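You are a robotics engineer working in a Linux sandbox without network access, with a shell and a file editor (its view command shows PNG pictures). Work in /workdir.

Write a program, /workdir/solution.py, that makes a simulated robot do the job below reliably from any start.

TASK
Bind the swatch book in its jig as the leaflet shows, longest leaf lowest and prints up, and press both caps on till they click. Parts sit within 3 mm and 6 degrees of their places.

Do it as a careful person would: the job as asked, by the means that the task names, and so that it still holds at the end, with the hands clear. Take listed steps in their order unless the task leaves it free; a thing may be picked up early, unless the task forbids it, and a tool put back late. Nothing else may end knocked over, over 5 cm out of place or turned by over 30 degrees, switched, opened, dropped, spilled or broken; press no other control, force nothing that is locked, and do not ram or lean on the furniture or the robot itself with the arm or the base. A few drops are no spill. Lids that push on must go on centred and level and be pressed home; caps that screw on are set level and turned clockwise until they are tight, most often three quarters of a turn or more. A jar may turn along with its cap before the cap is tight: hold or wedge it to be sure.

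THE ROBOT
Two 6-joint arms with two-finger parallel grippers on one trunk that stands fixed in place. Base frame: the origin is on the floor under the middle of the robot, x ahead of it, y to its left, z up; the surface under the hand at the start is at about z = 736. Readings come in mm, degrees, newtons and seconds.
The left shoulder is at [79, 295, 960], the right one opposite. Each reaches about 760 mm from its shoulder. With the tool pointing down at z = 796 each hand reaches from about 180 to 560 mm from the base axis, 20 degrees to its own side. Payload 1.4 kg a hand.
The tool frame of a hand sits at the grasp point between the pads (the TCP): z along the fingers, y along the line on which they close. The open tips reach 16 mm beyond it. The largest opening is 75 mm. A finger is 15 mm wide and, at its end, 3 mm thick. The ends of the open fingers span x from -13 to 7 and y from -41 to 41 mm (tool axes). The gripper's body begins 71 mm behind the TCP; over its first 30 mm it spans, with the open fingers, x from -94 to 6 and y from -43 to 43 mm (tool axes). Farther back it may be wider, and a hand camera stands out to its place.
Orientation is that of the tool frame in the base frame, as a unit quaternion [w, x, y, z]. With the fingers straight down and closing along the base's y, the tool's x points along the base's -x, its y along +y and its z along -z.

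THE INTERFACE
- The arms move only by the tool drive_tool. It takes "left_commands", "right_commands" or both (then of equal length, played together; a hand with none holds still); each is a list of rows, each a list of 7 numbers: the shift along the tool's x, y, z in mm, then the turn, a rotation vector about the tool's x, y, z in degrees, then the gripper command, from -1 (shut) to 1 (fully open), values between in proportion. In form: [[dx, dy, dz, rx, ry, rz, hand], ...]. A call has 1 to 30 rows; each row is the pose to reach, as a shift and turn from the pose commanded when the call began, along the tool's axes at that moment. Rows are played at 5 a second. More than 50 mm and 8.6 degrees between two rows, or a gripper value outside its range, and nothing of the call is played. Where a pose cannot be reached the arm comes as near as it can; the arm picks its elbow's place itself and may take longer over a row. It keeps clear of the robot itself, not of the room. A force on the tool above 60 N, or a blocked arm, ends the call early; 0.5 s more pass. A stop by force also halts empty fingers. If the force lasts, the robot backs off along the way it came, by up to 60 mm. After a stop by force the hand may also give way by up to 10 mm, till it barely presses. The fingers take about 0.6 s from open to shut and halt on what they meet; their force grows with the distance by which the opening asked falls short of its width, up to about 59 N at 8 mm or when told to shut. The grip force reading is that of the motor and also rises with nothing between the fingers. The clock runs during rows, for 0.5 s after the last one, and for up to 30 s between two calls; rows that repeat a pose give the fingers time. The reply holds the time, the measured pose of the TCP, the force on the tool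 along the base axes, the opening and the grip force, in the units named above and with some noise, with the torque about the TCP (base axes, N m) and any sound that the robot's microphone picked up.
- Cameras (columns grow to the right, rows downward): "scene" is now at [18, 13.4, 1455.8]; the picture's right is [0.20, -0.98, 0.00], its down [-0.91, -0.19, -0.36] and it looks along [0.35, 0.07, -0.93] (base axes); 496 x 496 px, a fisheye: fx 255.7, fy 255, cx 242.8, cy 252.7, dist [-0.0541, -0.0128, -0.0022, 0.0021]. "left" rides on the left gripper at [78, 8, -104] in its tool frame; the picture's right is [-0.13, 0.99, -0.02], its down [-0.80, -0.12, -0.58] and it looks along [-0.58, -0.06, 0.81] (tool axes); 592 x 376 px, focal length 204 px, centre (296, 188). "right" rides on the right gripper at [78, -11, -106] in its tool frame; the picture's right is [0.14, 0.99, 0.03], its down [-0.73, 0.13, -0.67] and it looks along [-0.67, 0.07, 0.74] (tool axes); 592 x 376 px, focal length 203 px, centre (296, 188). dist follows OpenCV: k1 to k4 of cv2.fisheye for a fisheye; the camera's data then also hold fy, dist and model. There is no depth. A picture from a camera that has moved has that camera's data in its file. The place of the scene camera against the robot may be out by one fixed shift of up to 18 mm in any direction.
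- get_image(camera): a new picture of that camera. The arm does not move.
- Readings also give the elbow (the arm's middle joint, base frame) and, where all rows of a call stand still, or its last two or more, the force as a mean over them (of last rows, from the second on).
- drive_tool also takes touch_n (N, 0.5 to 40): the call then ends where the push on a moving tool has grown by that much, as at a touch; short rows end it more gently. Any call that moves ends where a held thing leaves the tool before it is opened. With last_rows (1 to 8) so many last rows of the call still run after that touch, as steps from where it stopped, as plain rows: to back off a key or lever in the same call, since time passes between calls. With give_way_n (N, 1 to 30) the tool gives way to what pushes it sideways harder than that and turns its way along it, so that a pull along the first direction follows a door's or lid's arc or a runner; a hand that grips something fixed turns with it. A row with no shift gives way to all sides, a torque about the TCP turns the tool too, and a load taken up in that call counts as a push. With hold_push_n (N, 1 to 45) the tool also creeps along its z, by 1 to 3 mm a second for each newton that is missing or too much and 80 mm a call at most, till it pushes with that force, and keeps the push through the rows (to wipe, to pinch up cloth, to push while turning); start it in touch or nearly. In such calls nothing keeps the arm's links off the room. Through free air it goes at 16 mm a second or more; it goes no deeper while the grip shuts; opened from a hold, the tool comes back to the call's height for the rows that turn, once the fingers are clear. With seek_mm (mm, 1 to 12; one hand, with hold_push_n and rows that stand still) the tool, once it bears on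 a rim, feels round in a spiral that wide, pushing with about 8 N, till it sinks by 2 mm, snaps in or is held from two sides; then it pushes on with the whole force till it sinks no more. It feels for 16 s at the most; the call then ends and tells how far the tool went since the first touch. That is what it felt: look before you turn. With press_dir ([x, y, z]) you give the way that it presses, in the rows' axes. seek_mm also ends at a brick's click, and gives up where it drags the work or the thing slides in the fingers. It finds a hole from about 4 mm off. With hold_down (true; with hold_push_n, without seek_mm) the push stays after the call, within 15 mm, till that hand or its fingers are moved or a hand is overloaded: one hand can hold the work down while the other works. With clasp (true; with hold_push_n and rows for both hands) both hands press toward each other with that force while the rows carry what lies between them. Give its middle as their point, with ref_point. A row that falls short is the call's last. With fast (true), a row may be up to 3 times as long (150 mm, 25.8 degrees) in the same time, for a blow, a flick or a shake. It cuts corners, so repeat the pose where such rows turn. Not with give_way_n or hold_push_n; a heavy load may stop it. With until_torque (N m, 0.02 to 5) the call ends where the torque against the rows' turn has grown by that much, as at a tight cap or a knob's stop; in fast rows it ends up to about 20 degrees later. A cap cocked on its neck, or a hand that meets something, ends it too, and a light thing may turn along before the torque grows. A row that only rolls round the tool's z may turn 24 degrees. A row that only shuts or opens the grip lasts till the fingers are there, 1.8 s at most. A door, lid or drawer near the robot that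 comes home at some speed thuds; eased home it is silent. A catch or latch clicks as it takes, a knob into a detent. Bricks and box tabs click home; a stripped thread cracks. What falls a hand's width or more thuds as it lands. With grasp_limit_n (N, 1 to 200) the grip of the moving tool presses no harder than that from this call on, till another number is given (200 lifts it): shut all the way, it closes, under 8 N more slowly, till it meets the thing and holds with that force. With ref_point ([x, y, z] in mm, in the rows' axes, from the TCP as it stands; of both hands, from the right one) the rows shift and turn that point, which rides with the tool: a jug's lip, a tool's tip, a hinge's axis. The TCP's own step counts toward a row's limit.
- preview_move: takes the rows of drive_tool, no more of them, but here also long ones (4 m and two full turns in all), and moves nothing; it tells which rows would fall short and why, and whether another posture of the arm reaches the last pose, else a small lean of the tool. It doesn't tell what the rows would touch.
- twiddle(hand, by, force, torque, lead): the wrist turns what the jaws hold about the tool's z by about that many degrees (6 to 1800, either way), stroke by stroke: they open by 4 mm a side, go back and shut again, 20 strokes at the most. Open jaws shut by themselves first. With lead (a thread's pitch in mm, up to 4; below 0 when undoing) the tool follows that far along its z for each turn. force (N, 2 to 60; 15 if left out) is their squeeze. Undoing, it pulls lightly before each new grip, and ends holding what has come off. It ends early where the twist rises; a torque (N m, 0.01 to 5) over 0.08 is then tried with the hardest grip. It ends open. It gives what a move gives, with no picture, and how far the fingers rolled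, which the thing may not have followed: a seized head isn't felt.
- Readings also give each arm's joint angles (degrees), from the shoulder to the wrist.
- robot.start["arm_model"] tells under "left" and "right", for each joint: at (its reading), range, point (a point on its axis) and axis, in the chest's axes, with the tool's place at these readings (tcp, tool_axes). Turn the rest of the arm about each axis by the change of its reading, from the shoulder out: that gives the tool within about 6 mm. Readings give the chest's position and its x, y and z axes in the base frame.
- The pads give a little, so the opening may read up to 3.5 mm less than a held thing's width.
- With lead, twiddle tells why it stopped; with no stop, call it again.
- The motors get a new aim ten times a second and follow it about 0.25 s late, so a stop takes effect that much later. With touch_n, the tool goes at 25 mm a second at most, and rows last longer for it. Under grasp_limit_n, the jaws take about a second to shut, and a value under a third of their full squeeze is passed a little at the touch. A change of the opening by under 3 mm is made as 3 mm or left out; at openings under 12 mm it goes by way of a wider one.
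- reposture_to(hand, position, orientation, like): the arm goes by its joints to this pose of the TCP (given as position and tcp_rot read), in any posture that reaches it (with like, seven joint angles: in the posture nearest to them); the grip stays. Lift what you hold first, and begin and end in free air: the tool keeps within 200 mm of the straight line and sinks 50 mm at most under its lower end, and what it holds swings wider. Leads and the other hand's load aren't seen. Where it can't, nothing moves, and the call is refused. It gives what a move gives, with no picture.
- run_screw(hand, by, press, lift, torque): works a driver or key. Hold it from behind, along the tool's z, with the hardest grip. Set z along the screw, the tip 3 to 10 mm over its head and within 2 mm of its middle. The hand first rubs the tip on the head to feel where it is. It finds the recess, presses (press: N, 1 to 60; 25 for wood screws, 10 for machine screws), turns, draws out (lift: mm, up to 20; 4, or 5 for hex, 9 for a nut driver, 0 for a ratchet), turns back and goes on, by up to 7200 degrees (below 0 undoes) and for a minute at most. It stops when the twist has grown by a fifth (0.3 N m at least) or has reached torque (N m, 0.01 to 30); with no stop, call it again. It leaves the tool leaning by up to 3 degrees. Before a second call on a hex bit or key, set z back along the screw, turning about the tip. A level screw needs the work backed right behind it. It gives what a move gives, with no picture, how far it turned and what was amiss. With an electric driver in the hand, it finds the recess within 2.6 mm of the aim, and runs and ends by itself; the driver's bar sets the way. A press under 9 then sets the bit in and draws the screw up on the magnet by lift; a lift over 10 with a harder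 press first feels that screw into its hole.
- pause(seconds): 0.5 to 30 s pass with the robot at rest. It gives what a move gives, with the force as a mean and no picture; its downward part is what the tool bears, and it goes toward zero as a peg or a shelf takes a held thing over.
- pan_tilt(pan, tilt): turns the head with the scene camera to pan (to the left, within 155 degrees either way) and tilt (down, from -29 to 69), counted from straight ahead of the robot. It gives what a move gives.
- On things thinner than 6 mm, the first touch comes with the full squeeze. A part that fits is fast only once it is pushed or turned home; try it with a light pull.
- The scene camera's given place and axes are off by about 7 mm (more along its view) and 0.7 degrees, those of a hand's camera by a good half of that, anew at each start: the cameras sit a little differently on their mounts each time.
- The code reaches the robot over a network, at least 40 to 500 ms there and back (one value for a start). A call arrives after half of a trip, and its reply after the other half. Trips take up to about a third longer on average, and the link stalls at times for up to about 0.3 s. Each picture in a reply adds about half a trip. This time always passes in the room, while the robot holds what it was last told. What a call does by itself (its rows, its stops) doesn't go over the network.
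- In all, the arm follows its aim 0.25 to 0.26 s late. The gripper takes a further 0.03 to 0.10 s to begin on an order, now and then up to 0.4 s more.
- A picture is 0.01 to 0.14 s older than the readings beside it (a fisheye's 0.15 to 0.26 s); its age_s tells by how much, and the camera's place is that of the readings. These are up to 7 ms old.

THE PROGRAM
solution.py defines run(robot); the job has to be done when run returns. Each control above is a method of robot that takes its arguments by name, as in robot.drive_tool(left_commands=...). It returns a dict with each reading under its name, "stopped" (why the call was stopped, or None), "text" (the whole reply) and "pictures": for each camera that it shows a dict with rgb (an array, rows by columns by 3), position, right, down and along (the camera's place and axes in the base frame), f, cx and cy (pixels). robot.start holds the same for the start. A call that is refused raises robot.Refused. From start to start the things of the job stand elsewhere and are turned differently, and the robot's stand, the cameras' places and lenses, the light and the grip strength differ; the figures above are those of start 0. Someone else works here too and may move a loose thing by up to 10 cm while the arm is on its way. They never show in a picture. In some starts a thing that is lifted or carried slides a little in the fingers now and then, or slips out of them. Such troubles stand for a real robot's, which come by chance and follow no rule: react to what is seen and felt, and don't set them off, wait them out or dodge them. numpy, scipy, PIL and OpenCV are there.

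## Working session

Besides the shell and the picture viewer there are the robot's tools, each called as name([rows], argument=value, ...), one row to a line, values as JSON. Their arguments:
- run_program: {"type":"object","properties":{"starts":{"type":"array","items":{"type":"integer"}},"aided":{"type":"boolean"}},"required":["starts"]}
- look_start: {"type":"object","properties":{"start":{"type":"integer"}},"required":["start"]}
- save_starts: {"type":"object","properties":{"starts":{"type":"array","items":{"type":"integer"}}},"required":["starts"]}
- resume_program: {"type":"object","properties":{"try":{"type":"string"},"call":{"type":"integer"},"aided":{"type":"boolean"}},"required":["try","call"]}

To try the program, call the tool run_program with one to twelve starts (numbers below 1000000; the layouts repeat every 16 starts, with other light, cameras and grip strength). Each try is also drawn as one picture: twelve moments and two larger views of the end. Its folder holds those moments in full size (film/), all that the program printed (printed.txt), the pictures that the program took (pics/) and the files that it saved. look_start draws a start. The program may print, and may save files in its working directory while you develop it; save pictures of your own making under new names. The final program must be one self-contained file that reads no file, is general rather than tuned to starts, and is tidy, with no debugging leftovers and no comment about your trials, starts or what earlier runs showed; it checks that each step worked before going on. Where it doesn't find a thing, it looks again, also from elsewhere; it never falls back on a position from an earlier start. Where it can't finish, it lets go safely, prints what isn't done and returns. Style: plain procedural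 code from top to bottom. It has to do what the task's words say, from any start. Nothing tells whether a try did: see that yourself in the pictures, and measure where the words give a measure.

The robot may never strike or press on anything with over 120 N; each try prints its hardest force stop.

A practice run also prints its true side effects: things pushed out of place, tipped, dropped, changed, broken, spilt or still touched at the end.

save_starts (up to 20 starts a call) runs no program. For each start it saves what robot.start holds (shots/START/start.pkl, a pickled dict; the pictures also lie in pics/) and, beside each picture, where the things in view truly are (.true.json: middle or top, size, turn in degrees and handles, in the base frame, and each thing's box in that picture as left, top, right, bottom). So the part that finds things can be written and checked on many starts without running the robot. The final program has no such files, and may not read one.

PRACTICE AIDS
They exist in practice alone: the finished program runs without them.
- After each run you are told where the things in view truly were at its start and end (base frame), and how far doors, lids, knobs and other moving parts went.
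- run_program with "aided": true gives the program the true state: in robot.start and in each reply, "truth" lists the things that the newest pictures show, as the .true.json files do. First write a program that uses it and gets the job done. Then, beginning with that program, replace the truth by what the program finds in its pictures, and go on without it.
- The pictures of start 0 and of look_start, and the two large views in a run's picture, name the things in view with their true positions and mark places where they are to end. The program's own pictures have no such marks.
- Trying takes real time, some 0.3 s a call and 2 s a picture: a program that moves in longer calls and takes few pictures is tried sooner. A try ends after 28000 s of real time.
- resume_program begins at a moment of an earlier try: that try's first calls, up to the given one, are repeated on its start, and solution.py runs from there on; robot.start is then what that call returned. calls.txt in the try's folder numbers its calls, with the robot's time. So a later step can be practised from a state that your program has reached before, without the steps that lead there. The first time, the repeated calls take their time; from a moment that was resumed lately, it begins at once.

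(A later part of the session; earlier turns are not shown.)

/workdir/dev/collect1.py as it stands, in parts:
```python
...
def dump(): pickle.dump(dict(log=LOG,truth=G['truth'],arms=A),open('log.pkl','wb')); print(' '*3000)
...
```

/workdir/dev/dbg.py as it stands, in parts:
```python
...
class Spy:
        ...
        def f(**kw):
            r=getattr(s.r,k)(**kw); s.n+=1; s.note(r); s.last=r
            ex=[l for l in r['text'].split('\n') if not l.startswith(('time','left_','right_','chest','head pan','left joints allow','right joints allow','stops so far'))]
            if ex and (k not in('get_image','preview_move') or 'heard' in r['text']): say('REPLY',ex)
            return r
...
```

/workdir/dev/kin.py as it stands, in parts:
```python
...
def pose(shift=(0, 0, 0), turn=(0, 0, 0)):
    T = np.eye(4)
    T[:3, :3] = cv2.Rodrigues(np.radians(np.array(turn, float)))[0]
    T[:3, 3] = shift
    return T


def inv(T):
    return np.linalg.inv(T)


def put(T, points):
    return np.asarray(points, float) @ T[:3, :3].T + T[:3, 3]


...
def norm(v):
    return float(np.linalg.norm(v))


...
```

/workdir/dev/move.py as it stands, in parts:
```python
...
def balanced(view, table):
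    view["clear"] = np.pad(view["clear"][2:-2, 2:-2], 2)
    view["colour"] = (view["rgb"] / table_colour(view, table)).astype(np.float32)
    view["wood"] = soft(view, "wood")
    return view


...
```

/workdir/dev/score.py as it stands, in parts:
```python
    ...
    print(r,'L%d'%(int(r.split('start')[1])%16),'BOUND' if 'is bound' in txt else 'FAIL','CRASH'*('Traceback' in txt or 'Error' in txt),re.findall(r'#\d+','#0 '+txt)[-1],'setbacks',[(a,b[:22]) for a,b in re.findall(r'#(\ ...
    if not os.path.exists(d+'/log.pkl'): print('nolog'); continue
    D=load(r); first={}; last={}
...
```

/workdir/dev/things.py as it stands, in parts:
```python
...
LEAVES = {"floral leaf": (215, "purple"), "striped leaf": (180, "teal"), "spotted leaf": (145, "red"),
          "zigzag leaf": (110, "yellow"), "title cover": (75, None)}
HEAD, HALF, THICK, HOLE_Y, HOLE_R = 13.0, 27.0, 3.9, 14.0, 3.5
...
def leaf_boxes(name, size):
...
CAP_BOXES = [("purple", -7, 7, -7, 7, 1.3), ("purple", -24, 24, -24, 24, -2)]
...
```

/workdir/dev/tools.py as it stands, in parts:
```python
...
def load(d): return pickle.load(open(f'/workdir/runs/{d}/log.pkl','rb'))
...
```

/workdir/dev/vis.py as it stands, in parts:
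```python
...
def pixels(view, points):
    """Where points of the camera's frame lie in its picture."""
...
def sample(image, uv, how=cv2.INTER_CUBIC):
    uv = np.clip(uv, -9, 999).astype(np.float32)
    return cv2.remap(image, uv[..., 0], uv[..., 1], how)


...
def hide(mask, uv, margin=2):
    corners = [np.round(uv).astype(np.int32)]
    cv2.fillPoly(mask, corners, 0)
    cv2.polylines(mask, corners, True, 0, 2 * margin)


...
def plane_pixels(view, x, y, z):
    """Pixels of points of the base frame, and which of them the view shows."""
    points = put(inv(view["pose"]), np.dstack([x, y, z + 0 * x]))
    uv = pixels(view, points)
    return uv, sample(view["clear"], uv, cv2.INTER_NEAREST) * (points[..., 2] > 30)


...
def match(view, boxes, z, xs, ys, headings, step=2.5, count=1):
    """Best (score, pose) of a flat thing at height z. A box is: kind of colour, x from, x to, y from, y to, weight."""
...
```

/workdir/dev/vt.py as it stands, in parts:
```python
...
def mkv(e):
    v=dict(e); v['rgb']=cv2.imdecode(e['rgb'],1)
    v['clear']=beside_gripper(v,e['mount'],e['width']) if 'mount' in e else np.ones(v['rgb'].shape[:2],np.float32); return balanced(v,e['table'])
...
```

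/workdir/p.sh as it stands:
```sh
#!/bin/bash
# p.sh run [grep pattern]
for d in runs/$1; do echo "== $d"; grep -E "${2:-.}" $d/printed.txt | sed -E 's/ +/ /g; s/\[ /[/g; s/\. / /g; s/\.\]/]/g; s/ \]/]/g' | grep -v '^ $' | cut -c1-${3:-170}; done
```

```bash
cd /workdir; (cd dev; python3 -W ignore score.py '053*' | cut -c1-330); ./p.sh 053_start2024 'DROP|found|SETBACK|take|shove|push|Stop|scene|REPLY|CHECK' 170 | sed -n '/CHECKPOINT title/,$p' | grep "^#" | head -42; cd dev; python3 - <<'E'
from tools import *
D=load('053_start2024'); last={}
for e in D['log']:
    for t in e['truth'] or []:
        if 'sign' in t['name']:
            k=t['name']
            if k not in last or np.linalg.norm(np.subtract(t['centre'],last[k][1]))>2: print(last.get(k,[0])[0],e['n'],t)
            last[k]=e['n'],t['centre']
print({t['name'] for e in D['log'] for t in e['truth'] or []})
E
```

```text
053_start2016 L0 BOUND  #1544 setbacks [('70', 'the arm fell short'), ('431', 'the fingers did not ge'), ('618', 'the fingers did not ge'), ('663', 'the fingers did not ge'), ('836', 'not found')]  dips 7 picks 29/19 
     0.3,1.1,0 0.4,1.1,0 0.5,2.1,-1 0.7,1.1,0 0.7,2.1,-1 caps [7.0, 7.0] moved {'long ': 5, 'short': 5, 'back ': 2}
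053_start2019 L3 BOUND  #1736 setbacks [('165', 'not where it was expec'), ('646', 'not where it was expec'), ('1223', 'the fingers did not ge'), ('1271', 'the fingers did not ge')]  dips 7 picks 35/21 
     -0.4,-0.1,-1 0.2,0.8,-1 0.7,0.7,-1 -0.1,-2.2,1 -0.5,-1.2,1 caps [6.0, 6.0] moved {'long ': 6, 'back ': 3, 'short': 4}
053_start2021 L5 BOUND  #1826 setbacks [('1045', 'not where it was expec'), ('1139', 'the arm fell short'), ('1226', 'the arm fell short'), ('1267', 'the arm fell short')]  dips 7 picks 26/25 
     -0.5,-0.1,0 0.2,0.3,0 -0.1,0.8,0 0.5,0.3,0 0.2,0.8,0 caps [6.0, 6.0] moved {'long ': 4, 'short': 6, 'back ': 1}
053_start2023 L7 BOUND  #1103 setbacks [('352', 'the grip missed')]  dips 7 picks 25/19 
     0.6,-0.1,0 0.3,1.1,-1 1.0,0.2,0 0.6,0.3,0 0.3,0.5,0 caps [5.0, 5.0] moved {'short': 5, 'long ': 1, 'back ': 1}
053_start2024 L8 FAIL  #832 setbacks [('188', 'not where it was expec'), ('453', 'not found'), ('489', 'not found'), ('526', 'not found'), ('567', 'not found'), ('632', 'not where it was expec'), ('690', 'the arm fell short'), ('718', 'not where it was expec')]  dips 4 picks 16/11 
     0.6,-0.1,0 0.7,-0.7,0 -0.2,-0.2,0 0.9,-1.8,2 -48.5,41.3,2 caps [-26.0] moved {'short': 10, 'long ': 0, 'back ': 1}
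053_start2025 L9 BOUND  #1613 setbacks [('996', 'the arm fell short'), ('1052', 'the arm fell short')]  dips 8 picks 26/20 
     0.5,-0.2,0 0.9,-0.7,0 0.2,-1.2,0 0.8,0.2,0 0.2,-0.3,0 caps [6.0, 6.0] moved {'long ': 3, 'short': 11, 'back ': 0}
053_start2026 L10 BOUND  #1121 setbacks []  dips 7 picks 21/17 
     1.5,0.3,0 0.1,-0.0,0 0.6,-0.1,0 1.1,0.8,-1 0.7,-0.4,-1 caps [6.0, 6.0] moved {'short': 5, 'long ': 5, 'back ': 1}
053_start2027 L11 BOUND  #1562 setbacks [('1115', 'the fingers did not ge'), ('1135', 'not where it was expec'), ('1391', 'the fingers did not ge')]  dips 8 picks 37/22 
     0.4,0.3,0 1.1,-0.0,0 -0.1,-0.7,0 -0.2,-2.1,2 0.3,-0.5,2 caps [7.0, 7.0] moved {'short': 1, 'long ': 3, 'back ': 0}
053_start2028 L12 BOUND  #948 setbacks []  dips 7 picks 25/20 
     0.5,0.1,0 -0.0,-0.7,0 0.3,0.6,0 -0.2,-0.2,1 -0.8,-0.0,0 caps [6.0, 6.0] moved {'short': 0, 'long ': 1, 'back ': 1}
053_start2029 L13 BOUND  #1549 setbacks [('101', 'the grip missed'), ('118', 'the grip missed'), ('134', 'not where it was expec'), ('152', 'the grip missed'), ('166', 'the grip missed'), ('214', 'the grip missed'), ('228', 'the grip missed'), ('277', 'the grip missed'), ('527', 'not where it was expec')]  dips 16 picks 40/30 
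     0.5,0.1,1 0.3,-0.7,1 1.1,-0.4,1 0.7,1.8,-1 0.5,1.0,0 caps [6.0, 6.0] moved {'short': 2, 'long ': 4, 'back ': 1}
#420 CHECKPOINT title cover
#425 scene title cover [(0.93, array([758., 563])), (0.85, array([778., 583])), (0.81, array([800., 603])), (0.75, array([721., 494])), (0.73, array([742., 510]))]
#429 found title cover 0.215 [747.5 548.7 775.3 -13.1 34.4 15.6]
#431 found title cover 0.211 [762.2 542.5 768.7 0.2 -0.1 2.2]
#433 found title cover 0.279 [752.1 538 796.2 -6.1 -24.2 -4.8]
#436 found title cover 0.177 [775.3 528 771.3 -0.1 0.1 -6.9]
#438 found title cover 0.247 [790.8 535.2 763.9 -0.6 -0.4 -0.6]
#440 found title cover 0.23 [762.7 583 767.5 0 0.1 85]
#447 found title cover 0.202 [716.8 565.2 774.9 0.3 -0.5 68.5]
#449 found title cover 0.172 [715.3 573.7 765.3 37.4 -5.4 67.6]
#451 found title cover 0.239 [720 569.1 759.9 36.6 -8.6 62.6]
#453 found title cover 0.488 [736.1 581 771.9 -30.1 36.4 59.2]
#453 SETBACK not found
#458 scene title cover [(0.88, array([768., 563])), (0.82, array([788., 580])), (0.8, array([748., 545])), (0.75, array([728., 489])), (0.63, array([707., 476]))]
#462 found title cover 0.21 [751.6 532.2 771.5 -16.6 12.5 8.9]
#464 found title cover 0.319 [745.6 530.8 816.1 3 -29.5 -11.5]
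#466 found title cover 0.225 [761 520.7 772.5 25.1 -26.1 -6.4]
#469 found title cover 0.199 [747.2 521 761.2 0.3 0.3 -95.3]
#471 found title cover 0.23 [763.5 532.5 762.4 -0.1 -0.1 13.8]
#473 found title cover 0.163 [765 534.1 765.8 -0.2 0.1 7.7]
#479 found title cover 0.166 [716.9 556.3 778.5 0.6 -1.2 68.2]
#481 found title cover 0.155 [713.5 565.3 764.5 37.1 -5.8 68.4]
#485 found title cover 0.375 [731.5 497.2 770.5 21.3 42.8 -142.8]
#489 found title cover 0.188 [697.1 531.4 767.2 -0.1 -0 78.2]
#489 SETBACK not found
#494 scene title cover [(0.9, array([745., 525])), (0.87, array([765., 545])), (0.76, array([730., 472])), (0.75, array([708., 456])), (0.71, array([785., 563]))]
#499 found title cover 0.187 [743.2 504.1 762.5 -25.2 -2.7 11.4]
#501 found title cover 0.251 [702.2 494.9 763 19.8 39 -163]
#503 found title cover 0.326 [777.8 492.9 757.4 0.2 -0.4 -10.1]
#505 found title cover 0.366 [709.7 510.3 754.5 12.7 37.6 166.6]
#510 found title cover 0.393 [676.8 475.6 771.2 1.8 -2.6 176.4]
#513 found title cover 0.222 [747.3 500.4 766 1.1 0.5 169.2]
#515 found title cover 0.394 [732.5 507.6 753.5 -29.9 -0.8 -5.6]
#517 found title cover 0.435 [743 506.7 768.9 -24.2 6.3 -0.8]
#523 found title cover 0.0667 [707.3 494.7 767.4 0 0 -176]
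#526 found title cover 0.05 [813 520.7 764.9 -0 -0 3.9]
#526 SETBACK not found
#531 scene title cover [(0.91, array([755., 515])), (0.77, array([734., 496])), (0.75, array([720., 442])), (0.73, array([775., 533])), (0.56, array([698., 426]))]
#536 found title cover 0.343 [750.9 477.3 739.6 0.8 -1.2 177]
#538 found title cover 0.31 [717.4 480.8 770.9 0.1 0.2 177.3]
#540 found title cover 0.193 [687.3 471.2 775.4 0.3 -0.2 -169.9]
#542 found title cover 0.329 [756.7 477.3 754.5 0.2 -0.5 -3]
0 42 {'name': 'table sign', 'centre': [815.0, 491.0, 784.0], 'size': [221.0, 53.0, 91.0], 'yaw': -22.0, 'tilt': 0, 'foot_top_z': [738.0, 829.0]}
438 440 {'name': 'table sign', 'centre': [823.0, 492.0, 784.0], 'size': [221.0, 53.0, 91.0], 'yaw': -24.0, 'tilt': 0, 'foot_top_z': [738.0, 829.0]}
440 447 {'name': 'table sign', 'centre': [815.0, 490.0, 784.0], 'size': [221.0, 53.0, 91.0], 'yaw': -21.0, 'tilt': 0, 'foot_top_z': [738.0, 829.0]}
449 451 {'name': 'table sign', 'centre': [814.0, 485.0, 784.0], 'size': [221.0, 53.0, 91.0], 'yaw': -19.0, 'tilt': 0, 'foot_top_z': [738.0, 829.0]}
481 485 {'name': 'table sign', 'centre': [802.0, 471.0, 784.0], 'size': [221.0, 53.0, 91.0], 'yaw': -11.0, 'tilt': 0, 'foot_top_z': [738.0, 829.0]}
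503 505 {'name': 'table sign', 'centre': [807.0, 473.0, 784.0], 'size': [221.0, 53.0, 91.0], 'yaw': -11.0, 'tilt': 0, 'foot_top_z': [738.0, 829.0]}
505 510 {'name': 'table sign', 'centre': [724.0, 460.0, 784.0], 'size': [221.0, 53.0, 91.0], 'yaw': -6.0, 'tilt': 0, 'foot_top_z': [738.0, 829.0]}
510 513 {'name': 'table sign', 'centre': [754.0, 466.0, 784.0], 'size': [221.0, 53.0, 91.0], 'yaw': -4.0, 'tilt': 0, 'foot_top_z': [738.0, 829.0]}
513 515 {'name': 'table sign', 'centre': [746.0, 463.0, 784.0], 'size': [221.0, 53.0, 91.0], 'yaw': -4.0, 'tilt': 0, 'foot_top_z': [738.0, 829.0]}
515 517 {'name': 'table sign', 'centre': [750.0, 465.0, 784.0], 'size': [221.0, 53.0, 91.0], 'yaw': -5.0, 'tilt': 0, 'foot_top_z': [738.0, 829.0]}
517 523 {'name': 'table sign', 'centre': [770.0, 456.0, 784.0], 'size': [221.0, 53.0, 91.0], 'yaw': -2.0, 'tilt': 0, 'foot_top_z': [738.0, 829.0]}
523 526 {'name': 'table sign', 'centre': [796.0, 458.0, 784.0], 'size': [221.0, 53.0, 91.0], 'yaw': -4.0, 'tilt': 0, 'foot_top_z': [738.0, 829.0]}
550 556 {'name': 'table sign', 'centre': [787.0, 449.0, 784.0], 'size': [221.0, 53.0, 91.0], 'yaw': 1.0, 'tilt': 0, 'foot_top_z': [738.0, 829.0]}
556 559 {'name': 'table sign', 'centre': [791.0, 448.0, 784.0], 'size': [221.0, 53.0, 91.0], 'yaw': 2.0, 'tilt': 0, 'foot_top_z': [738.0, 829.0]}
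559 564 {'name': 'table sign', 'centre': [735.0, 438.0, 784.0], 'size': [221.0, 53.0, 91.0], 'yaw': 4.0, 'tilt': 0, 'foot_top_z': [738.0, 829.0]}
564 567 {'name': 'table sign', 'centre': [749.0, 445.0, 784.0], 'size': [221.0, 53.0, 91.0], 'yaw': 6.0, 'tilt': 0, 'foot_top_z': [738.0, 829.0]}
{'floral swatch leaf', 'leaflet', 'long leaf rest', 'table sign', 'zigzag swatch leaf', 'back cover', 'checked fabric bolt', 'short leaf rest', 'post cap', 'title cover', 'spotted swatch leaf', 'striped swatch leaf'}
```

View /workdir/runs/053_start2024/film.png

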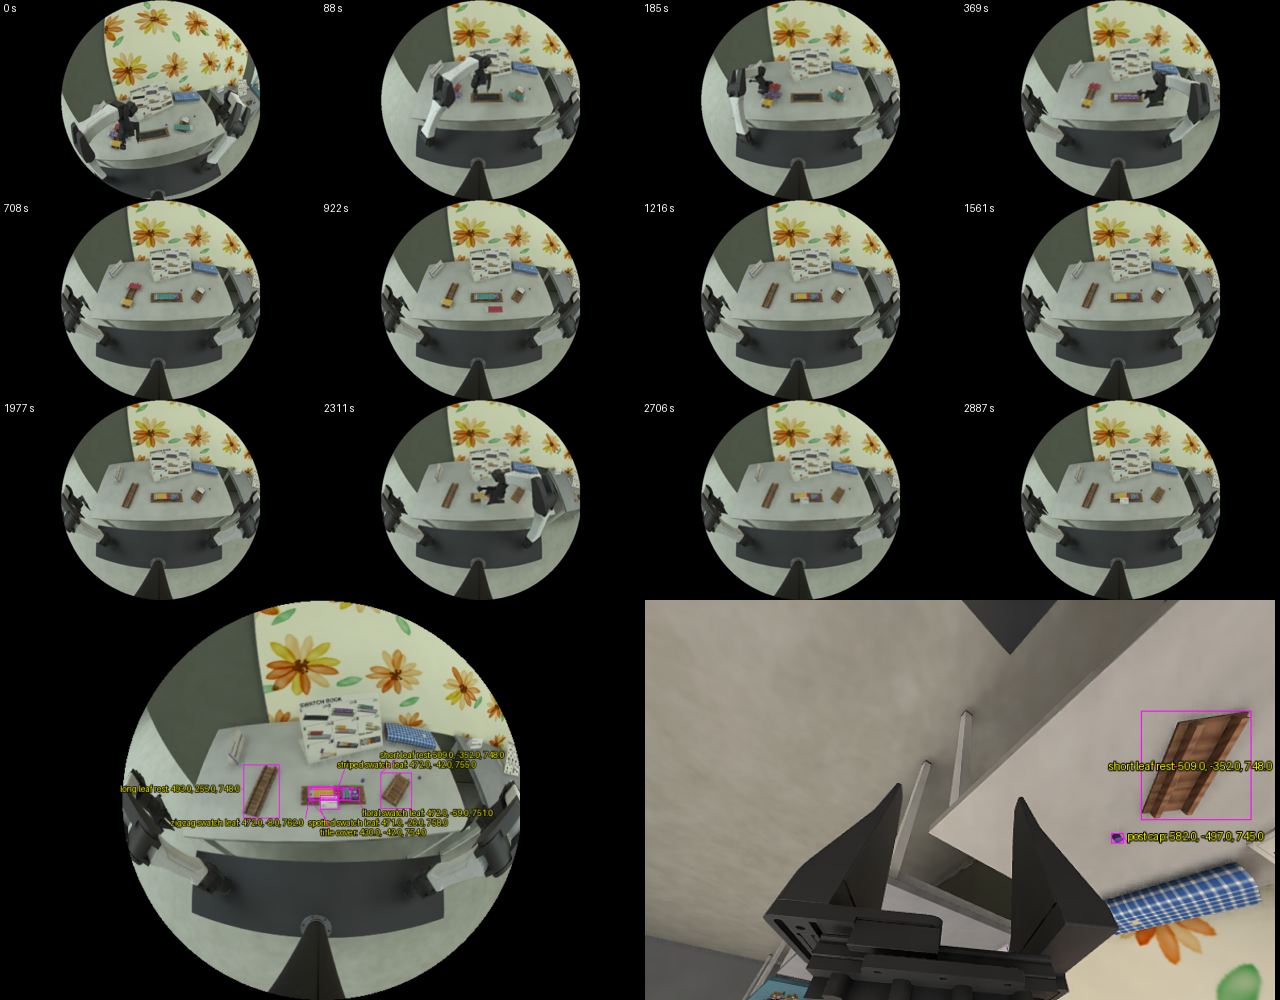

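```bash
cd /workdir/dev && cat > /tmp/g0.py <<'E'
from vt import *
import os,re
G=[]; props={}
for d in sorted(glob.glob('/workdir/runs/0[3-5]*')):
    r=os.path.basename(d)
    if not os.path.exists(d+'/log.pkl') or int(r[:3])<37: continue
    D=load(r); L=D['log']; last={}; caps=[]; n={}
    for i,e in enumerate(L):
        for t in e.get('truth') or []:
            last[t['name']]=t
            if not any(k in t['name'] for k in ('swatch leaf','cover','cap','rest')): props.setdefault((int(r.split('start')[1])%16,t['name']),t)
        if e['hand']!='scene': continue
        for s in e.get('said',[]):
            m=re.match(r'scene (\w+ \w+|caps)',s)
            if m and 'size' in D['job']:
                k=m.group(1); n[k]=n.get(k,0)+1
                if n[k]>2: continue
                nm='post cap' if k=='caps' else k.replace(' leaf',' swatch leaf')
                tr=[t['centre'] for f in L[i:i+2] for t in f.get('truth') or [] if t['name']==nm] or ([last[nm]['centre']] if nm in last else [])
                if tr: G.append(dict(r=r,e=e,k=k,tr=np.array(tr),size=D['job']['size'],leaflet=D['job']['leaflet'],jig=D['job']['jig'],nth=n[k]))
pickle.dump(G,open('/tmp/G.pkl','wb')); print(len(G))
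for L in range(16): print(L,'; '.join('%s %s %s y%d h%d'%(k[1].split()[-1],np.int_(t['centre'][:2]),np.int_(t['size'][:2]),t['yaw'],np.diff(t['foot_top_z'])[0]) for k,t in sorted(props.items()) if k[0]==L))
E
PYTHONPATH=$PYTHONPATH:. python3 /tmp/g0.py; cat > /tmp/g1.py <<'E'
from vt import *
G=pickle.load(open('/tmp/G.pkl','rb'))
for g in G:
    v=mkv(g['e'])
    if g['leaflet'] is not None: hide(v['clear'],pixels(v,put(inv(v['pose']),g['leaflet']))); v=balanced(v,v['table'])
    if g['k']=='caps': f=match(v,CAP_BOXES,v['table']+8,(170,820),(-580,580),[0],2,25)
    else: f=[(s,T@pose((g['size']*(HEAD-LEAVES[g['k']][0]/2),0,0))) for s,T in match(v,leaf_boxes(g['k'],g['size']),v['table']+18,(170,780),(-580,580),range(0,360,4),count=25)]
    x,y=np.meshgrid(np.arange(-60,61,4.),np.arange(-60,61,4.))
    g['f']=[(s,*T[:2,3],np.linalg.norm(g['tr'][:,:2]-T[:2,3],axis=1).min(),sample(v['wood'],plane_pixels(v,x+T[0,3],y+T[1,3],v['table']+10)[0]).mean()) for s,T in f]; del g['e']
pickle.dump(G,open('/tmp/G2.pkl','wb'))
E
time PYTHONPATH=$PYTHONPATH:. python3 /tmp/g1.py
```

```text
369
0 bolt [ 770 -454] [155 299] y-6 h54; leaflet [716 136] [406 186] y-108 h257
1 bolt [ 892 -351] [157 286] y6 h49; leaflet [778  40] [404 185] y-82 h256; sign [883 660] [219  51] y-79 h103
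2 bolt [ 799 -302] [155 299] y-13 h46; leaflet [718 143] [444 203] y-76 h280; sign [694 680] [206  52] y-34 h101
3 bolt [ 859 -329] [152 280] y26 h152; leaflet [748 136] [433 199] y-84 h273; sign [782 717] [215  50] y-69 h93
4 bolt [ 866 -505] [152 315] y2 h51; leaflet [781  -7] [434 199] y-94 h275; sign [867 506] [208  52] y-105 h97
5 bolt [ 855 -420] [135 320] y1 h47; leaflet [685 116] [425 195] y-90 h268; sign [790 662] [217  53] y-89 h98
6 bolt [ 917 -395] [152 317] y2 h52; leaflet [661  12] [407 187] y-74 h257; sign [783 630] [206  53] y-72 h94
7 bolt [ 838 -573] [157 292] y3 h52; leaflet [749  42] [408 187] y-90 h258; sign [831 496] [218  53] y-73 h99
8 bolt [ 876 -523] [135 308] y-5 h52; leaflet [ 797 -109] [411 189] y-69 h260; sign [815 491] [221  53] y-22 h91
9 leaflet [694 113] [393 180] y-76 h248; sign [786 601] [209  53] y-71 h100
10 bolt [ 717 -575] [156 313] y-20 h49; leaflet [683  15] [439 201] y-104 h277; sign [872 461] [203  54] y-82 h93
11 bolt [ 888 -510] [151 288] y-5 h49; leaflet [823  38] [447 205] y-97 h282; sign [909 561] [216  52] y-52 h99
12 bolt [ 833 -478] [155 322] y11 h50; leaflet [676 -54] [424 194] y-82 h268; sign [948 548] [219  49] y-80 h91
13 bolt [ 924 -500] [136 318] y-5 h52; leaflet [822 -44] [417 191] y-83 h263; sign [950 539] [201  47] y-34 h103
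14 bolt [ 824 -544] [145 299] y-17 h49; leaflet [800  48] [423 194] y-84 h267; sign [873 502] [224  47] y-65 h101
15 bolt [ 870 -648] [135 312] y-17 h54; leaflet [ 843 -230] [436 200] y-101 h275; sign [1039  334] [214  48] y-91 h90
Still running in the background as job /tmp/bash_jobs.1000/46c6cb250a4d (pid 32187).
```

```bash
J=/tmp/bash_jobs.1000/46c6cb250a4d; cat $J/rc 2>/dev/null; tail -4 $J/stderr; ls -la /tmp/G2.pkl; ps aux | grep g1.py | grep -v grep | cut -c1-140
```

```text
0

real	12m34.937s
user	12m31.882s
sys	0m1.157s
-rw-r--r-- 1 agent agent 1004286 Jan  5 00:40 /tmp/G2.pkl
```

```bash
cd /workdir; ls; wc -l dev/*.py; grep -n "def " dev/things.py dev/leaves.py dev/caps.py dev/job.py dev/setup.py dev/hand.py
```

```text
__pycache__
build.sh
dev
dev_bak4
mont.py
p.sh
pics
resume.sh
runs
shots
solution.py
start0
tab.py
    21 dev/body.py
    14 dev/cal_err.py
    43 dev/cal_fing.py
    22 dev/cal_jig.py
    40 dev/cal_jig2.py
    38 dev/cal_jig3.py
    25 dev/cal_kin.py
   265 dev/caps.py
    15 dev/capstat.py
    17 dev/col.py
   178 dev/collect1.py
    41 dev/dbg.py
    12 dev/drop.py
    13 dev/drop1.py
    11 dev/drops.py
     8 dev/ed.py
    53 dev/exp2.py
    22 dev/exp3.py
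    20 dev/exp4.py
    14 dev/exp5.py
    18 dev/exp6.py
    17 dev/exp7.py
     9 dev/exp8.py
    46 dev/exp_base.py
   221 dev/hand.py
    11 dev/hist.py
    40 dev/job.py
    40 dev/job_resume.py
    41 dev/job_x.py
    94 dev/kin.py
    21 dev/lay.py
   322 dev/leaves.py
    56 dev/lib0.py
     9 dev/lint.py
   334 dev/move.py
    12 dev/off.py
    26 dev/reach.py
    11 dev/rect.py
    16 dev/score.py
   147 dev/setup.py
    13 dev/show.py
    14 dev/st.py
    14 dev/t_dip.py
    11 dev/t_hov.py
    12 dev/t_insp.py
    19 dev/t_jig.py
    26 dev/t_jig2.py
    19 dev/t_leaf.py
    16 dev/t_post0.py
    21 dev/t_scene.py
     5 dev/t_skew.py
    12 dev/t_step.py
    10 dev/t_tip.py
    20 dev/t_tips2.py
    13 dev/t_tips3.py
    10 dev/t_title.py
    15 dev/t_title0.py
    17 dev/t_x.py
   263 dev/things.py
   215 dev/things_old.py
    20 dev/tools.py
   231 dev/vis.py
    50 dev/vis0.py
    24 dev/vt.py
  3433 total
dev/things.py:11:def leaf_boxes(name, size):
dev/things.py:29:def hole_strokes(size):
dev/things.py:33:def leaf_strokes(name, size):
dev/things.py:41:def fit_pose(view, T, edges, spread, image, reaches, start=None, **options):
dev/things.py:49:def share(found, least=10):
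dev/things.py:53:def onto_spots(view, T, image, centres, radii, reach, step=1.0):
dev/things.py:66:def fit_leaf(view, name, size, guess, reach, tilts, sway=1.0):
dev/things.py:85:def leaf_near(view, name, size, guess, held=False):
dev/things.py:99:def spot_leaf(view, name, size, near, radius):
dev/things.py:126:def fit_jig(view, guess, spread, reaches):
dev/things.py:138:def shows_end(view, jig):
dev/things.py:148:def fit_cover(view):
dev/things.py:150:    def outline(x):
dev/things.py:159:def find_skew(view, T, image, near, far, half, reach):
dev/things.py:170:def fit_tips(view, size, guess, reach, height, which):
dev/things.py:180:    def darker_within(edges):
dev/things.py:201:def on_cap(points, size, tumble):
dev/things.py:207:def cap_body(size, tumble):
dev/things.py:211:def fit_cap(view, body, guess, spread, reaches):
dev/things.py:219:def fit_tumble(view, size, place):
dev/things.py:236:def spot_cap(view, size, near, radius):
dev/things.py:250:def leaflet_outline(view, table, heading):
dev/leaves.py:7:def middle_of(job, name):
dev/leaves.py:11:def seat(job, name):
dev/leaves.py:16:def leaf_guesses(job, name, last):
dev/leaves.py:25:def find_leaf(job, name, last):
dev/leaves.py:39:def leaf_grips(job, name):
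dev/leaves.py:52:def blindness(job, arm, hover, grip):
dev/leaves.py:61:def binding_grips(job, name):
dev/leaves.py:75:def lies_low(job, place):
dev/leaves.py:79:def on_book(job, T):
dev/leaves.py:83:def sidestep(job, view, place, grip):
dev/leaves.py:89:def hindrance(job, arm, name, place, view, grip):
dev/leaves.py:99:def rated(job, name, place, view, ways):
dev/leaves.py:106:def leaf_picks(job, name, place, view):
dev/leaves.py:111:def plan_leaf(job, name, place, view):
dev/leaves.py:129:def see_leaf(job, view, name, guess, least, held=False):
dev/leaves.py:137:def leaf_tracker(job, arm, name, grip, least=0.6):
dev/leaves.py:142:def pushes(job, name, place, view):
dev/leaves.py:173:def push_leaf(job, name, place, view):
dev/leaves.py:185:def gauge(job, arm):
dev/leaves.py:191:def take_leaf(job, arm, name, place, view, grip):
dev/leaves.py:217:def see_held_leaf(job, arm, name):
dev/leaves.py:227:def thread_leaf(job, arm, name, tilt):
dev/leaves.py:229:    def see(_):
dev/leaves.py:244:def is_bound(job, name):
dev/leaves.py:258:def bind_leaf(job, name):
dev/leaves.py:288:def askew(job):
dev/leaves.py:302:def pinch_stack(job):
dev/leaves.py:310:def square_stack(job):
dev/caps.py:7:def post(job, which):
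dev/caps.py:12:def cap_guesses(job, last):
dev/caps.py:20:def find_cap(job, last):
dev/caps.py:22:    def loose(T, margin):
dev/caps.py:38:def cap_holds(arm, point, pitch):
dev/caps.py:44:def obstruction(job, view, T):
dev/caps.py:50:def cap_spots(job):
dev/caps.py:54:def awkwardness(job, T, pitch):
dev/caps.py:60:def plan_cap(job, which, place, view):
dev/caps.py:82:def see_cap(job, view, guess, spread, reach=0):
dev/caps.py:93:def see_held_cap(job, arm):
dev/caps.py:102:def cap_tracker(job, arm, place, T):
dev/caps.py:104:    def see(target):
dev/caps.py:111:def draw_in(job, place):
dev/caps.py:125:def take_cap(job, arm, place, T):
dev/caps.py:137:def right_cap(job, place, view):
dev/caps.py:160:def gauge_cap(job, arm, stand):
dev/caps.py:174:def set_cap(job, arm, which, goal):
dev/caps.py:181:def cap_seat(job, which):
dev/caps.py:186:def sits_on_post(job, which):
dev/caps.py:198:def clicked(job):
dev/caps.py:202:def bear_down(arm, start, force):
dev/caps.py:208:def press_cap(job, which):
dev/caps.py:232:def cap_post(job, which):
dev/job.py:4:def stand_clear(job):
dev/job.py:16:def run(robot):
dev/setup.py:4:def find_jig(job):
dev/setup.py:16:def look_at_jig(job, arm, turn, height):
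dev/setup.py:31:def calibrate(job, scene):
dev/setup.py:45:    def misfit(x):
dev/setup.py:62:def nearest_arm(job, point):
dev/setup.py:66:def set_size(job, size):
dev/setup.py:71:def shift_book(job, x, y):
dev/setup.py:77:def tips(job):
dev/setup.py:82:def see_tips(job, view, reach=8, anchored=False):
dev/setup.py:96:def see_jig(job, arm, view):
dev/setup.py:112:def visit_jig(job, arm, T):
dev/setup.py:118:def inspect(job, point, height, back):
dev/setup.py:126:def views_of_posts(job):
dev/setup.py:131:def find_posts(job):
dev/hand.py:8:def cheapest(ways):
dev/hand.py:12:def first(count, ways):
dev/hand.py:16:def bare_spots(job, corners, headings):
dev/hand.py:38:def works_at(arm, T, margin=2):
dev/hand.py:44:def shunned(job, T):
dev/hand.py:49:def occupied(job, view, T, xs, ys):
dev/hand.py:58:def crowding(job, view, T, half):
dev/hand.py:64:def best_reach(job, choices, place):
dev/hand.py:75:def close_in(arm, T, see, slack, floor, extra=0.5):
dev/hand.py:94:def shove(job, arm, T, see, shift):
dev/hand.py:106:def pinch(arm, width, force):
dev/hand.py:115:def lift(arm, held):
dev/hand.py:121:def let_go(arm, room=13):
dev/hand.py:127:def put_down(job, arm, spot):
dev/hand.py:133:def free_hands(job, place):
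dev/hand.py:153:def straddle(job, top, depth):
dev/hand.py:155:    def see(_):
dev/hand.py:159:    def see_level(_):
dev/hand.py:177:def centre_cover(job):
dev/hand.py:196:def lead_on(job, arm, entry, see_held):
dev/hand.py:198:    def goal(shift):
dev/hand.py:201:    def see(_):
```

```bash
cd /workdir; cat dev/leaves.py
```

```text
# ---------------------------------------------------------------- the leaves

BITE = 0.7  # how far the fingertips are to reach below a leaf
RAIL = 27.0  # a rest's rails lie this far from the middle of a leaf on it


def middle_of(job, name):
    return np.array([job["size"] * (HEAD - LEAVES[name][0] / 2), 0, 0])


def seat(job, name):
    """Where a leaf belongs, in the jig's frame."""
    return raised(job["book"], job["size"] * (COVER_THICK + THICK * (1 + list(LEAVES).index(name))))


def leaf_guesses(job, name, last):
    if last is not None:
        yield last
    found = match(survey(job), leaf_boxes(name, job["size"]), job["table"] + 18, (FRONT, 780), (-580, 580),
                  range(0, 360, 4), count=5)
    say('scene', name, [(round(float(score), 2), T[:2, 3].round()) for score, T in found])  #D
    yield from (T for score, T in found if score > 0.6 * found[0][0])


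def find_leaf(job, name, last):
    """Pose of a leaf, and the view that shows it."""
    for guess in leaf_guesses(job, name, last):
        middle = put(guess, middle_of(job, name))
        arm = nearest_arm(job, middle)
        for height in 100, 60:
            view = look_down(job, arm, middle, heading_of(guess), height, 30 + middle_of(job, name)[0])
            place, quality = spot_leaf(view, name, job["size"], middle, 60)
            say('found', name, quality, six(place))  #D
            if quality > 0.7:
                return place, view
    raise Setback("not found")


def leaf_grips(job, name):
    """(cost, tool pose in the leaf's frame, whether the camera then looks down through the holes), cheapest first."""
    middle, grips = -middle_of(job, name)[0], []
    stations = [(back, 0) for back in (20, 30, 40, 50, middle) if back < 2 * middle]
    stations += [(middle, roll) for roll in (4, -4, 8, -8)]
    for (back, roll), turn, pitch in itertools.product(stations, (0, 180), range(-30, 31, 5)):
        depth = BITE + job["size"] * (THICK + HALF * np.sin(np.radians(abs(roll))))
        cost = max(back - 40, (40 - back) * middle / 35) / 10 + abs(pitch - 9) / 5 + abs(roll) + turn / 30
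        sees_holes = turn == roll == 0 and pitch >= -10 and back <= 50
        grips.append((cost, tool_at((-back, 0, -depth), turn, pitch, roll), sees_holes))
    return cheapest(grips)


def blindness(job, arm, hover, grip):
    """The cost of not seeing the far corners of the jig past a leaf that hovers at this pose in the jig's frame."""
    camera = grip @ arm["mount"]
    rays = put(inv(hover), END) - camera[:3, 3]
    crossings = camera[:3, 3] - rays * camera[2, 3] / rays[:, 2:]
    past_leaf = (abs(crossings[:, :2]) > job["size"] * np.array([HEAD, HALF]) + 6).any(1)
    return 2 * sum(~(past_leaf & shows_end(arm["lens"], inv(hover @ camera) @ pose((4, 0, 0))))) ** 2


def binding_grips(job, name):
    """(cost, arm, grip, tilt of the leaf about its length) with which the leaf can be brought over the posts."""
    ways = []
    for arm, (cost, grip, sees_holes) in itertools.product(job["arms"], leaf_grips(job, name)):
        choices = []
        for tilt in range(-10, 11, 2):
            hover = tips(job) @ pose((0, 0, HOVER + THICK), (tilt, 0, 0))
            if sees_holes and reaches(arm, job["jig"] @ seat(job, name) @ pose(turn=(tilt, 0, 0)) @ grip, 3.5):
                extra = abs(tilt) / 1.5 + strain(arm, job["jig"] @ hover @ grip) + blindness(job, arm, hover, grip)
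                choices.append((cost + extra, arm, grip, tilt))
        ways += cheapest(choices)[:1]
    return cheapest(ways)


def lies_low(job, place):
    return place[2, 3] < job["table"] + 13


def on_book(job, T):
    return (abs(put(inv(job["jig"]) @ T, (0, 0, TIP))[:2]) < (BOARD_X, BOARD_Y)).all()


def sidestep(job, view, place, grip):
    """(cost, shift across the leaf) that keeps the open fingers off what stands beside a leaf on the table."""
    return min((abs(y) / 2 + crowding(job, view, place @ pose((0, y, 0)) @ grip, HALF * job["size"]), y)
               for y in (0, 2, -2, 4, -4))


def hindrance(job, arm, name, place, view, grip):
    """Extra cost of a grip: on a flat top a slanted finger gets little hold, and on a rest the rails are in its way."""
    cost = shunned(job, place @ grip) + strain(arm, place @ grip) * 0.8
    if lies_low(job, place) or on_book(job, place @ grip):
        cost += 0.6 * (heel(grip) + 3 * HALF * abs(grip[2, 1])) ** 2
        return cost + (sidestep(job, view, place, grip)[0] if lies_low(job, place) else 0)
    from_middle = abs(put(grip, TIP_CORNERS.mean(0)) - middle_of(job, name))[0]
    return cost + 3 * (abs(from_middle - RAIL * job["size"]) < 15)


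def rated(job, name, place, view, ways):
    """Of ways (cost, arm, grip, ...), those that will do for the leaf where it lies, cheapest first."""
    ways = [(hindrance(job, arm, name, place, view, grip), cost, arm, grip, *more)
            for cost, arm, grip, *more in ways if works_at(arm, place @ grip)]
    return cheapest((extra + cost, *way) for extra, cost, *way in ways if extra < 17)


def leaf_picks(job, name, place, view):
    grips = [(cost, arm, grip) for cost, grip, _ in leaf_grips(job, name) for arm in job["arms"]]
    return rated(job, name, place, view, grips)


def plan_leaf(job, name, place, view):
    """(arm, grip, tilt, spot): the leaf goes onto the posts with that tilt, or else to a spot for a new grip."""
    binding = binding_grips(job, name)
    direct = rated(job, name, place, view, binding)
    ways = first(1, ((*way, None) for way in direct if unhindered(way[1], place @ way[2])))
    if binding and (not ways or ways[0][0] > binding[0][0] + 7):
        picks = first(40, (pick for pick in leaf_picks(job, name, place, view) if unhindered(pick[1], place @ pick[2])))
        outline = job["size"] * oblong(HEAD - LEAVES[name][0], HEAD, HALF, -THICK)
        relays, binding = [], cheapest((cost + 0.6 * heel(way[1]) ** 2, *way) for cost, *way in binding)
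        for extra, spot in picks and bare_spots(job, outline, range(-45, 46, 15)):
            onward = first(1, (way for way in binding if reaches(way[1], spot @ way[2], 7)))
            fitting = first(1, (pick for pick in picks if onward and works_at(pick[1], spot @ pick[2])))
            relays += [(4 + extra + pick[0] + way[0], spot, pick, way) for pick in fitting for way in onward]
        ways += first(1, ((cost, *pick[1:], 0, spot) for cost, spot, pick, way in cheapest(relays)
                          if unhindered(pick[1], spot @ pick[2]) and unhindered(way[1], spot @ way[2])))
    return cheapest(ways)[0][1:] if ways else None


def see_leaf(job, view, name, guess, least, held=False):
    seen, quality = leaf_near(view, name, job["size"], inv(view["pose"]) @ guess, held)
    if quality < least:
        say('leaf quality', quality)  #D
        raise Setback("not where it was expected")
    return view["pose"] @ seen


def leaf_tracker(job, arm, name, grip, least=0.6):
    """A function that tells by the hand's camera where a tool pose lies that is given in the leaf's frame."""
    return lambda T: see_leaf(job, look(job, arm), name, T @ inv(grip), least) @ grip


def pushes(job, name, place, view):
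    """(cost, fingertips' place, heading, distance) of pushes after which a leaf can be gripped.

    The fingers go behind its edge, or else bear on it. On a rest it goes along the rails; on the table it should meet
    nothing and stay near the jig."""
    resting, middle = not lies_low(job, place) and place[2, 2] > 0.995, middle_of(job, name)
    halves = job["size"] * np.array([LEAVES[name][0] / 2, HALF])
    moves = [(90, 30), (270, 30)]
    if not resting or on_book(job, place @ pose(middle)):
        moves += [(turn, 50) for turn in (0, 90, 180, 270)]
    for turn, distance in moves:
        T = place @ pose(middle, turn * UP)
        near, wide = halves[::-1] if turn % 180 else halves
        way = put(pose(turn=heading_of(T) * UP), (1, 0, 0))
        goal = pose(distance * way) @ levelled(place)
        before, after = (abs(put(inv(job["jig"]) @ X, middle)[1]) for X in (place, goal))
        behind, ahead = 0, 0
        if not resting:
            behind = occupied(job, view, T, -near - np.arange(5, 25), range(-10, 11))
            ahead = 2 * occupied(job, view, T, near + np.arange(5, distance), np.arange(-wide, wide))
            ahead += max(0, after - max(before, 120)) / 2
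        if put(goal, middle)[0] < FRONT - 25:
            continue
        picks = leaf_picks(job, name, goal, dict(view, tinted=view["wood"]))
        edge = put(T, (-near, 0, -6 if resting else -3.5))
        for cost, _, _ in first(1, (pick for pick in picks if unhindered(pick[1], goal @ pick[2]))):
            say('pushes', turn, cost, behind, ahead)  #D
            yield cost + ahead + behind, edge - 15 * way, heading_of(T), distance + 10
            yield cost + ahead + 15, put(T, (near - 14, 0, -10)), heading_of(T), distance


def push_leaf(job, name, place, view):
    """Shift a leaf that can't be gripped where it lies with the shut fingers. Returns its new place."""
    slants = list(itertools.product(range(0, 360, 30), range(-30, 31, 15), range(-50, 51, 10)))
    choices = [(cost + abs(turn % 180 - 90) / 30 + abs(pitch) / 8 + abs(roll) / 20,
                tool_at(point, heading + turn, pitch, roll), put(pose(turn=heading * UP), (distance, 0, 0)))
               for cost, point, heading, distance in pushes(job, name, place, view) for turn, pitch, roll in slants]
    arm, T, shift = best_reach(job, choices, np.eye(4))
    T = raised(T, heel(T))
    shove(job, arm, T, leaf_tracker(job, arm, name, inv(place) @ T, 0.45), shift)
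    return pose(shift) @ place


def gauge(job, arm):
    """Pinch a leaf, whose width tells the size of the set."""
    job["widths"].append(pinch(arm, 2 * HALF * job["size"], 25))
    set_size(job, np.median(job["widths"]) / (2 * HALF))


def take_leaf(job, arm, name, place, view, grip):
    """Pick a leaf up by its long edges. Distances in pictures go by the set's size, which a first grip gauges."""
    job["tried"].append(place @ grip)
    floor, extra, slack, aside = BITE + heel(grip), 0.5, 1.5, 0
    if lies_low(job, place):
        grip, floor, extra, aside = raised(grip, floor), 0.5, 2.5, sidestep(job, view, place, grip)[1]
    elif on_book(job, place @ grip):
        grip, floor, slack = raised(grip, floor + 0.6), 0, 0.6
    aim = pose((0, aside, 0)) @ grip
    see = leaf_tracker(job, arm, name, aim)
    grip_to(arm, 2 * HALF * job["size"] + 14)
    go(job, arm, raised(place @ aim, 45))
    T = see(place @ aim)
    say('take', arm['hand'], six(aim), LOG[-1]['q'], six(T @ inv(aim)))  #D
    if not job["widths"]:
        close_in(arm, raised(T, -2), leaf_tracker(job, arm, name, raised(aim, -2)), 2.3, floor + 5)
        gauge(job, arm)
        let_go(arm, 15)
        T = see(T)
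    close_in(arm, T, see, slack, floor, extra)
    gauge(job, arm)
    lift(arm, inv(grip))
    see_held_leaf(job, arm, name)
    say('held', six(grip @ arm['held']))  #D


def see_held_leaf(job, arm, name):
    """A view in which the held leaf is measured anew and then masked out."""
    view = look(job, arm)
    place = see_leaf(job, view, name, tool(arm) @ arm["held"], 0.5, held=True)
    arm["held"] = inv(tool(arm)) @ place
    outline = job["size"] * oblong(HEAD - LEAVES[name][0], HEAD, HALF, -THICK / 2)
    hide(view["clear"], pixels(view, put(inv(view["pose"]) @ place, outline)), 4)
    return view


def thread_leaf(job, arm, name, tilt):
    """Lower the held leaf over the posts, square it, and let go of it with the fingers just clear of the stack."""
    def see(_):
        see_jig(job, arm, see_held_leaf(job, arm, name))
        T = arm["jig"] @ goal @ inv(arm["held"])
        say(' down', above(arm, T))  #D
        return raised(T, above(arm, T))

    lead_on(job, arm, pose((0, 0, THICK + abs(tilt) / 8 - 0.5), (tilt, 0, 0)), lambda: see_held_leaf(job, arm, name))
    below = max(0, -put(inv(arm["held"]), TIP_CORNERS)[:, 2].min() - THICK)
    height = min(seat(job, name)[2, 3] + 2.5 + below + abs(tilt) / 2, tips(job)[2, 3] - 3)
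    goal = pose((*job["home"][:2], height), (0, 0, job["home"][2])) @ pose(turn=(tilt, 0, 0))
    move(arm, arm["jig"] @ goal @ inv(arm["held"]))
    take_aim(arm, None, see, 1.2, 2)
    let_go(arm)


def is_bound(job, name):
    """Whether the leaf lies flat on the stack with its holes round the posts."""
    for view in views_of_posts(job):
        seen, quality = leaf_near(view, name, job["size"], view["jig"] @ seat(job, name))
        off = inv(view["jig"] @ seat(job, name)) @ seen
        say('bound', name, quality, six(off), job["size"])  #D
        if quality > 0.6 and norm(off[:2, 3]) < 13 and off[2, 3] < 7 and norm(turn_of(off)) < 5:
            job["leaves"] += 1
            shift_book(job, *(inv(view["jig"]) @ seen)[:2, 3])
            see_tips(job, view, 3)
            return True
    return False


def bind_leaf(job, name):
    """Step by step: push a leaf clear or pass it on as needed, lower it over the posts, and see that it is there."""
    place, job["tried"], fumbles = None, [], 0
    for _ in range(16):
        try:
            place, view = find_leaf(job, name, free_hands(job, place))
            if norm((place - job["jig"] @ seat(job, name))[:2, 3]) < 10 and is_bound(job, name):
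                return
            plan = plan_leaf(job, name, place, view) if fumbles < 2 else None
            fumbles = 0 if plan is None else fumbles + 1
            if plan is None:
                place = push_leaf(job, name, place, view)
                continue
            arm, grip, tilt, spot = plan
            take_leaf(job, arm, name, place, view, grip)
            fumbles = 0
            if spot is not None:
                put_down(job, arm, spot)
                place = spot
                continue
            thread_leaf(job, arm, name, tilt)
            place = job["jig"] @ seat(job, name)
            if is_bound(job, name):
                return
        except Setback as setback:
            say('SETBACK', setback)  #D
            print(f"{name}: {setback}")
    raise Setback(f"the {name} could not be bound")


def askew(job):
    """How far the middle of the most skewed leaf lies beside the back cover's centre line."""
    view, size = inspect(job, put(job["book"], (-140, 0, 20)), 55, 35), job["size"]
    cover = view["jig"] @ raised(job["book"], 0.7 * COVER_THICK)
    job["book"] = job["book"] @ pose(turn=UP * find_skew(view, cover, -view["wood"], 100, 200, size * COVER_Y, 8))
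    offsets = []
    for name, (length, colour) in list(LEAVES.items())[:3]:
        tail = size * (length - HEAD)
        skew = find_skew(view, view["jig"] @ seat(job, name), soft(view, colour), tail - 30, tail - 2, size * HALF, 4.5)
        offsets.append(abs(np.radians(skew) * middle_of(job, name)[0]))
    say('askew', np.array(offsets), heading_of(job["book"]))  #D
    return max(offsets)


def pinch_stack(job):
    """Even up the long leaves by pinching them together just above the back cover."""
    arm = straddle(job, seat(job, "spotted leaf") @ pose((-112 * job["size"], 0, 0)), 2.6 * THICK * job["size"])
    grip_to(arm, 0, grasp_limit_n=15)
    say('stack width', arm['width'])  #D
    let_go(arm, 18)


def square_stack(job):
    """Whether the leaves lie square on the back cover, after evening them up as often as it takes."""
    job["tried"] = []
    for tolerance in 1.6, 1.8, 2.0, 2.3, 2.6, 2.8:
        try:
            free_hands(job, None)
            if askew(job) < tolerance:
                return True
            pinch_stack(job)
        except Setback as setback:
            say('SETBACK', setback)  #D
            print(f"squaring the leaves: {setback}")
    return False
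```

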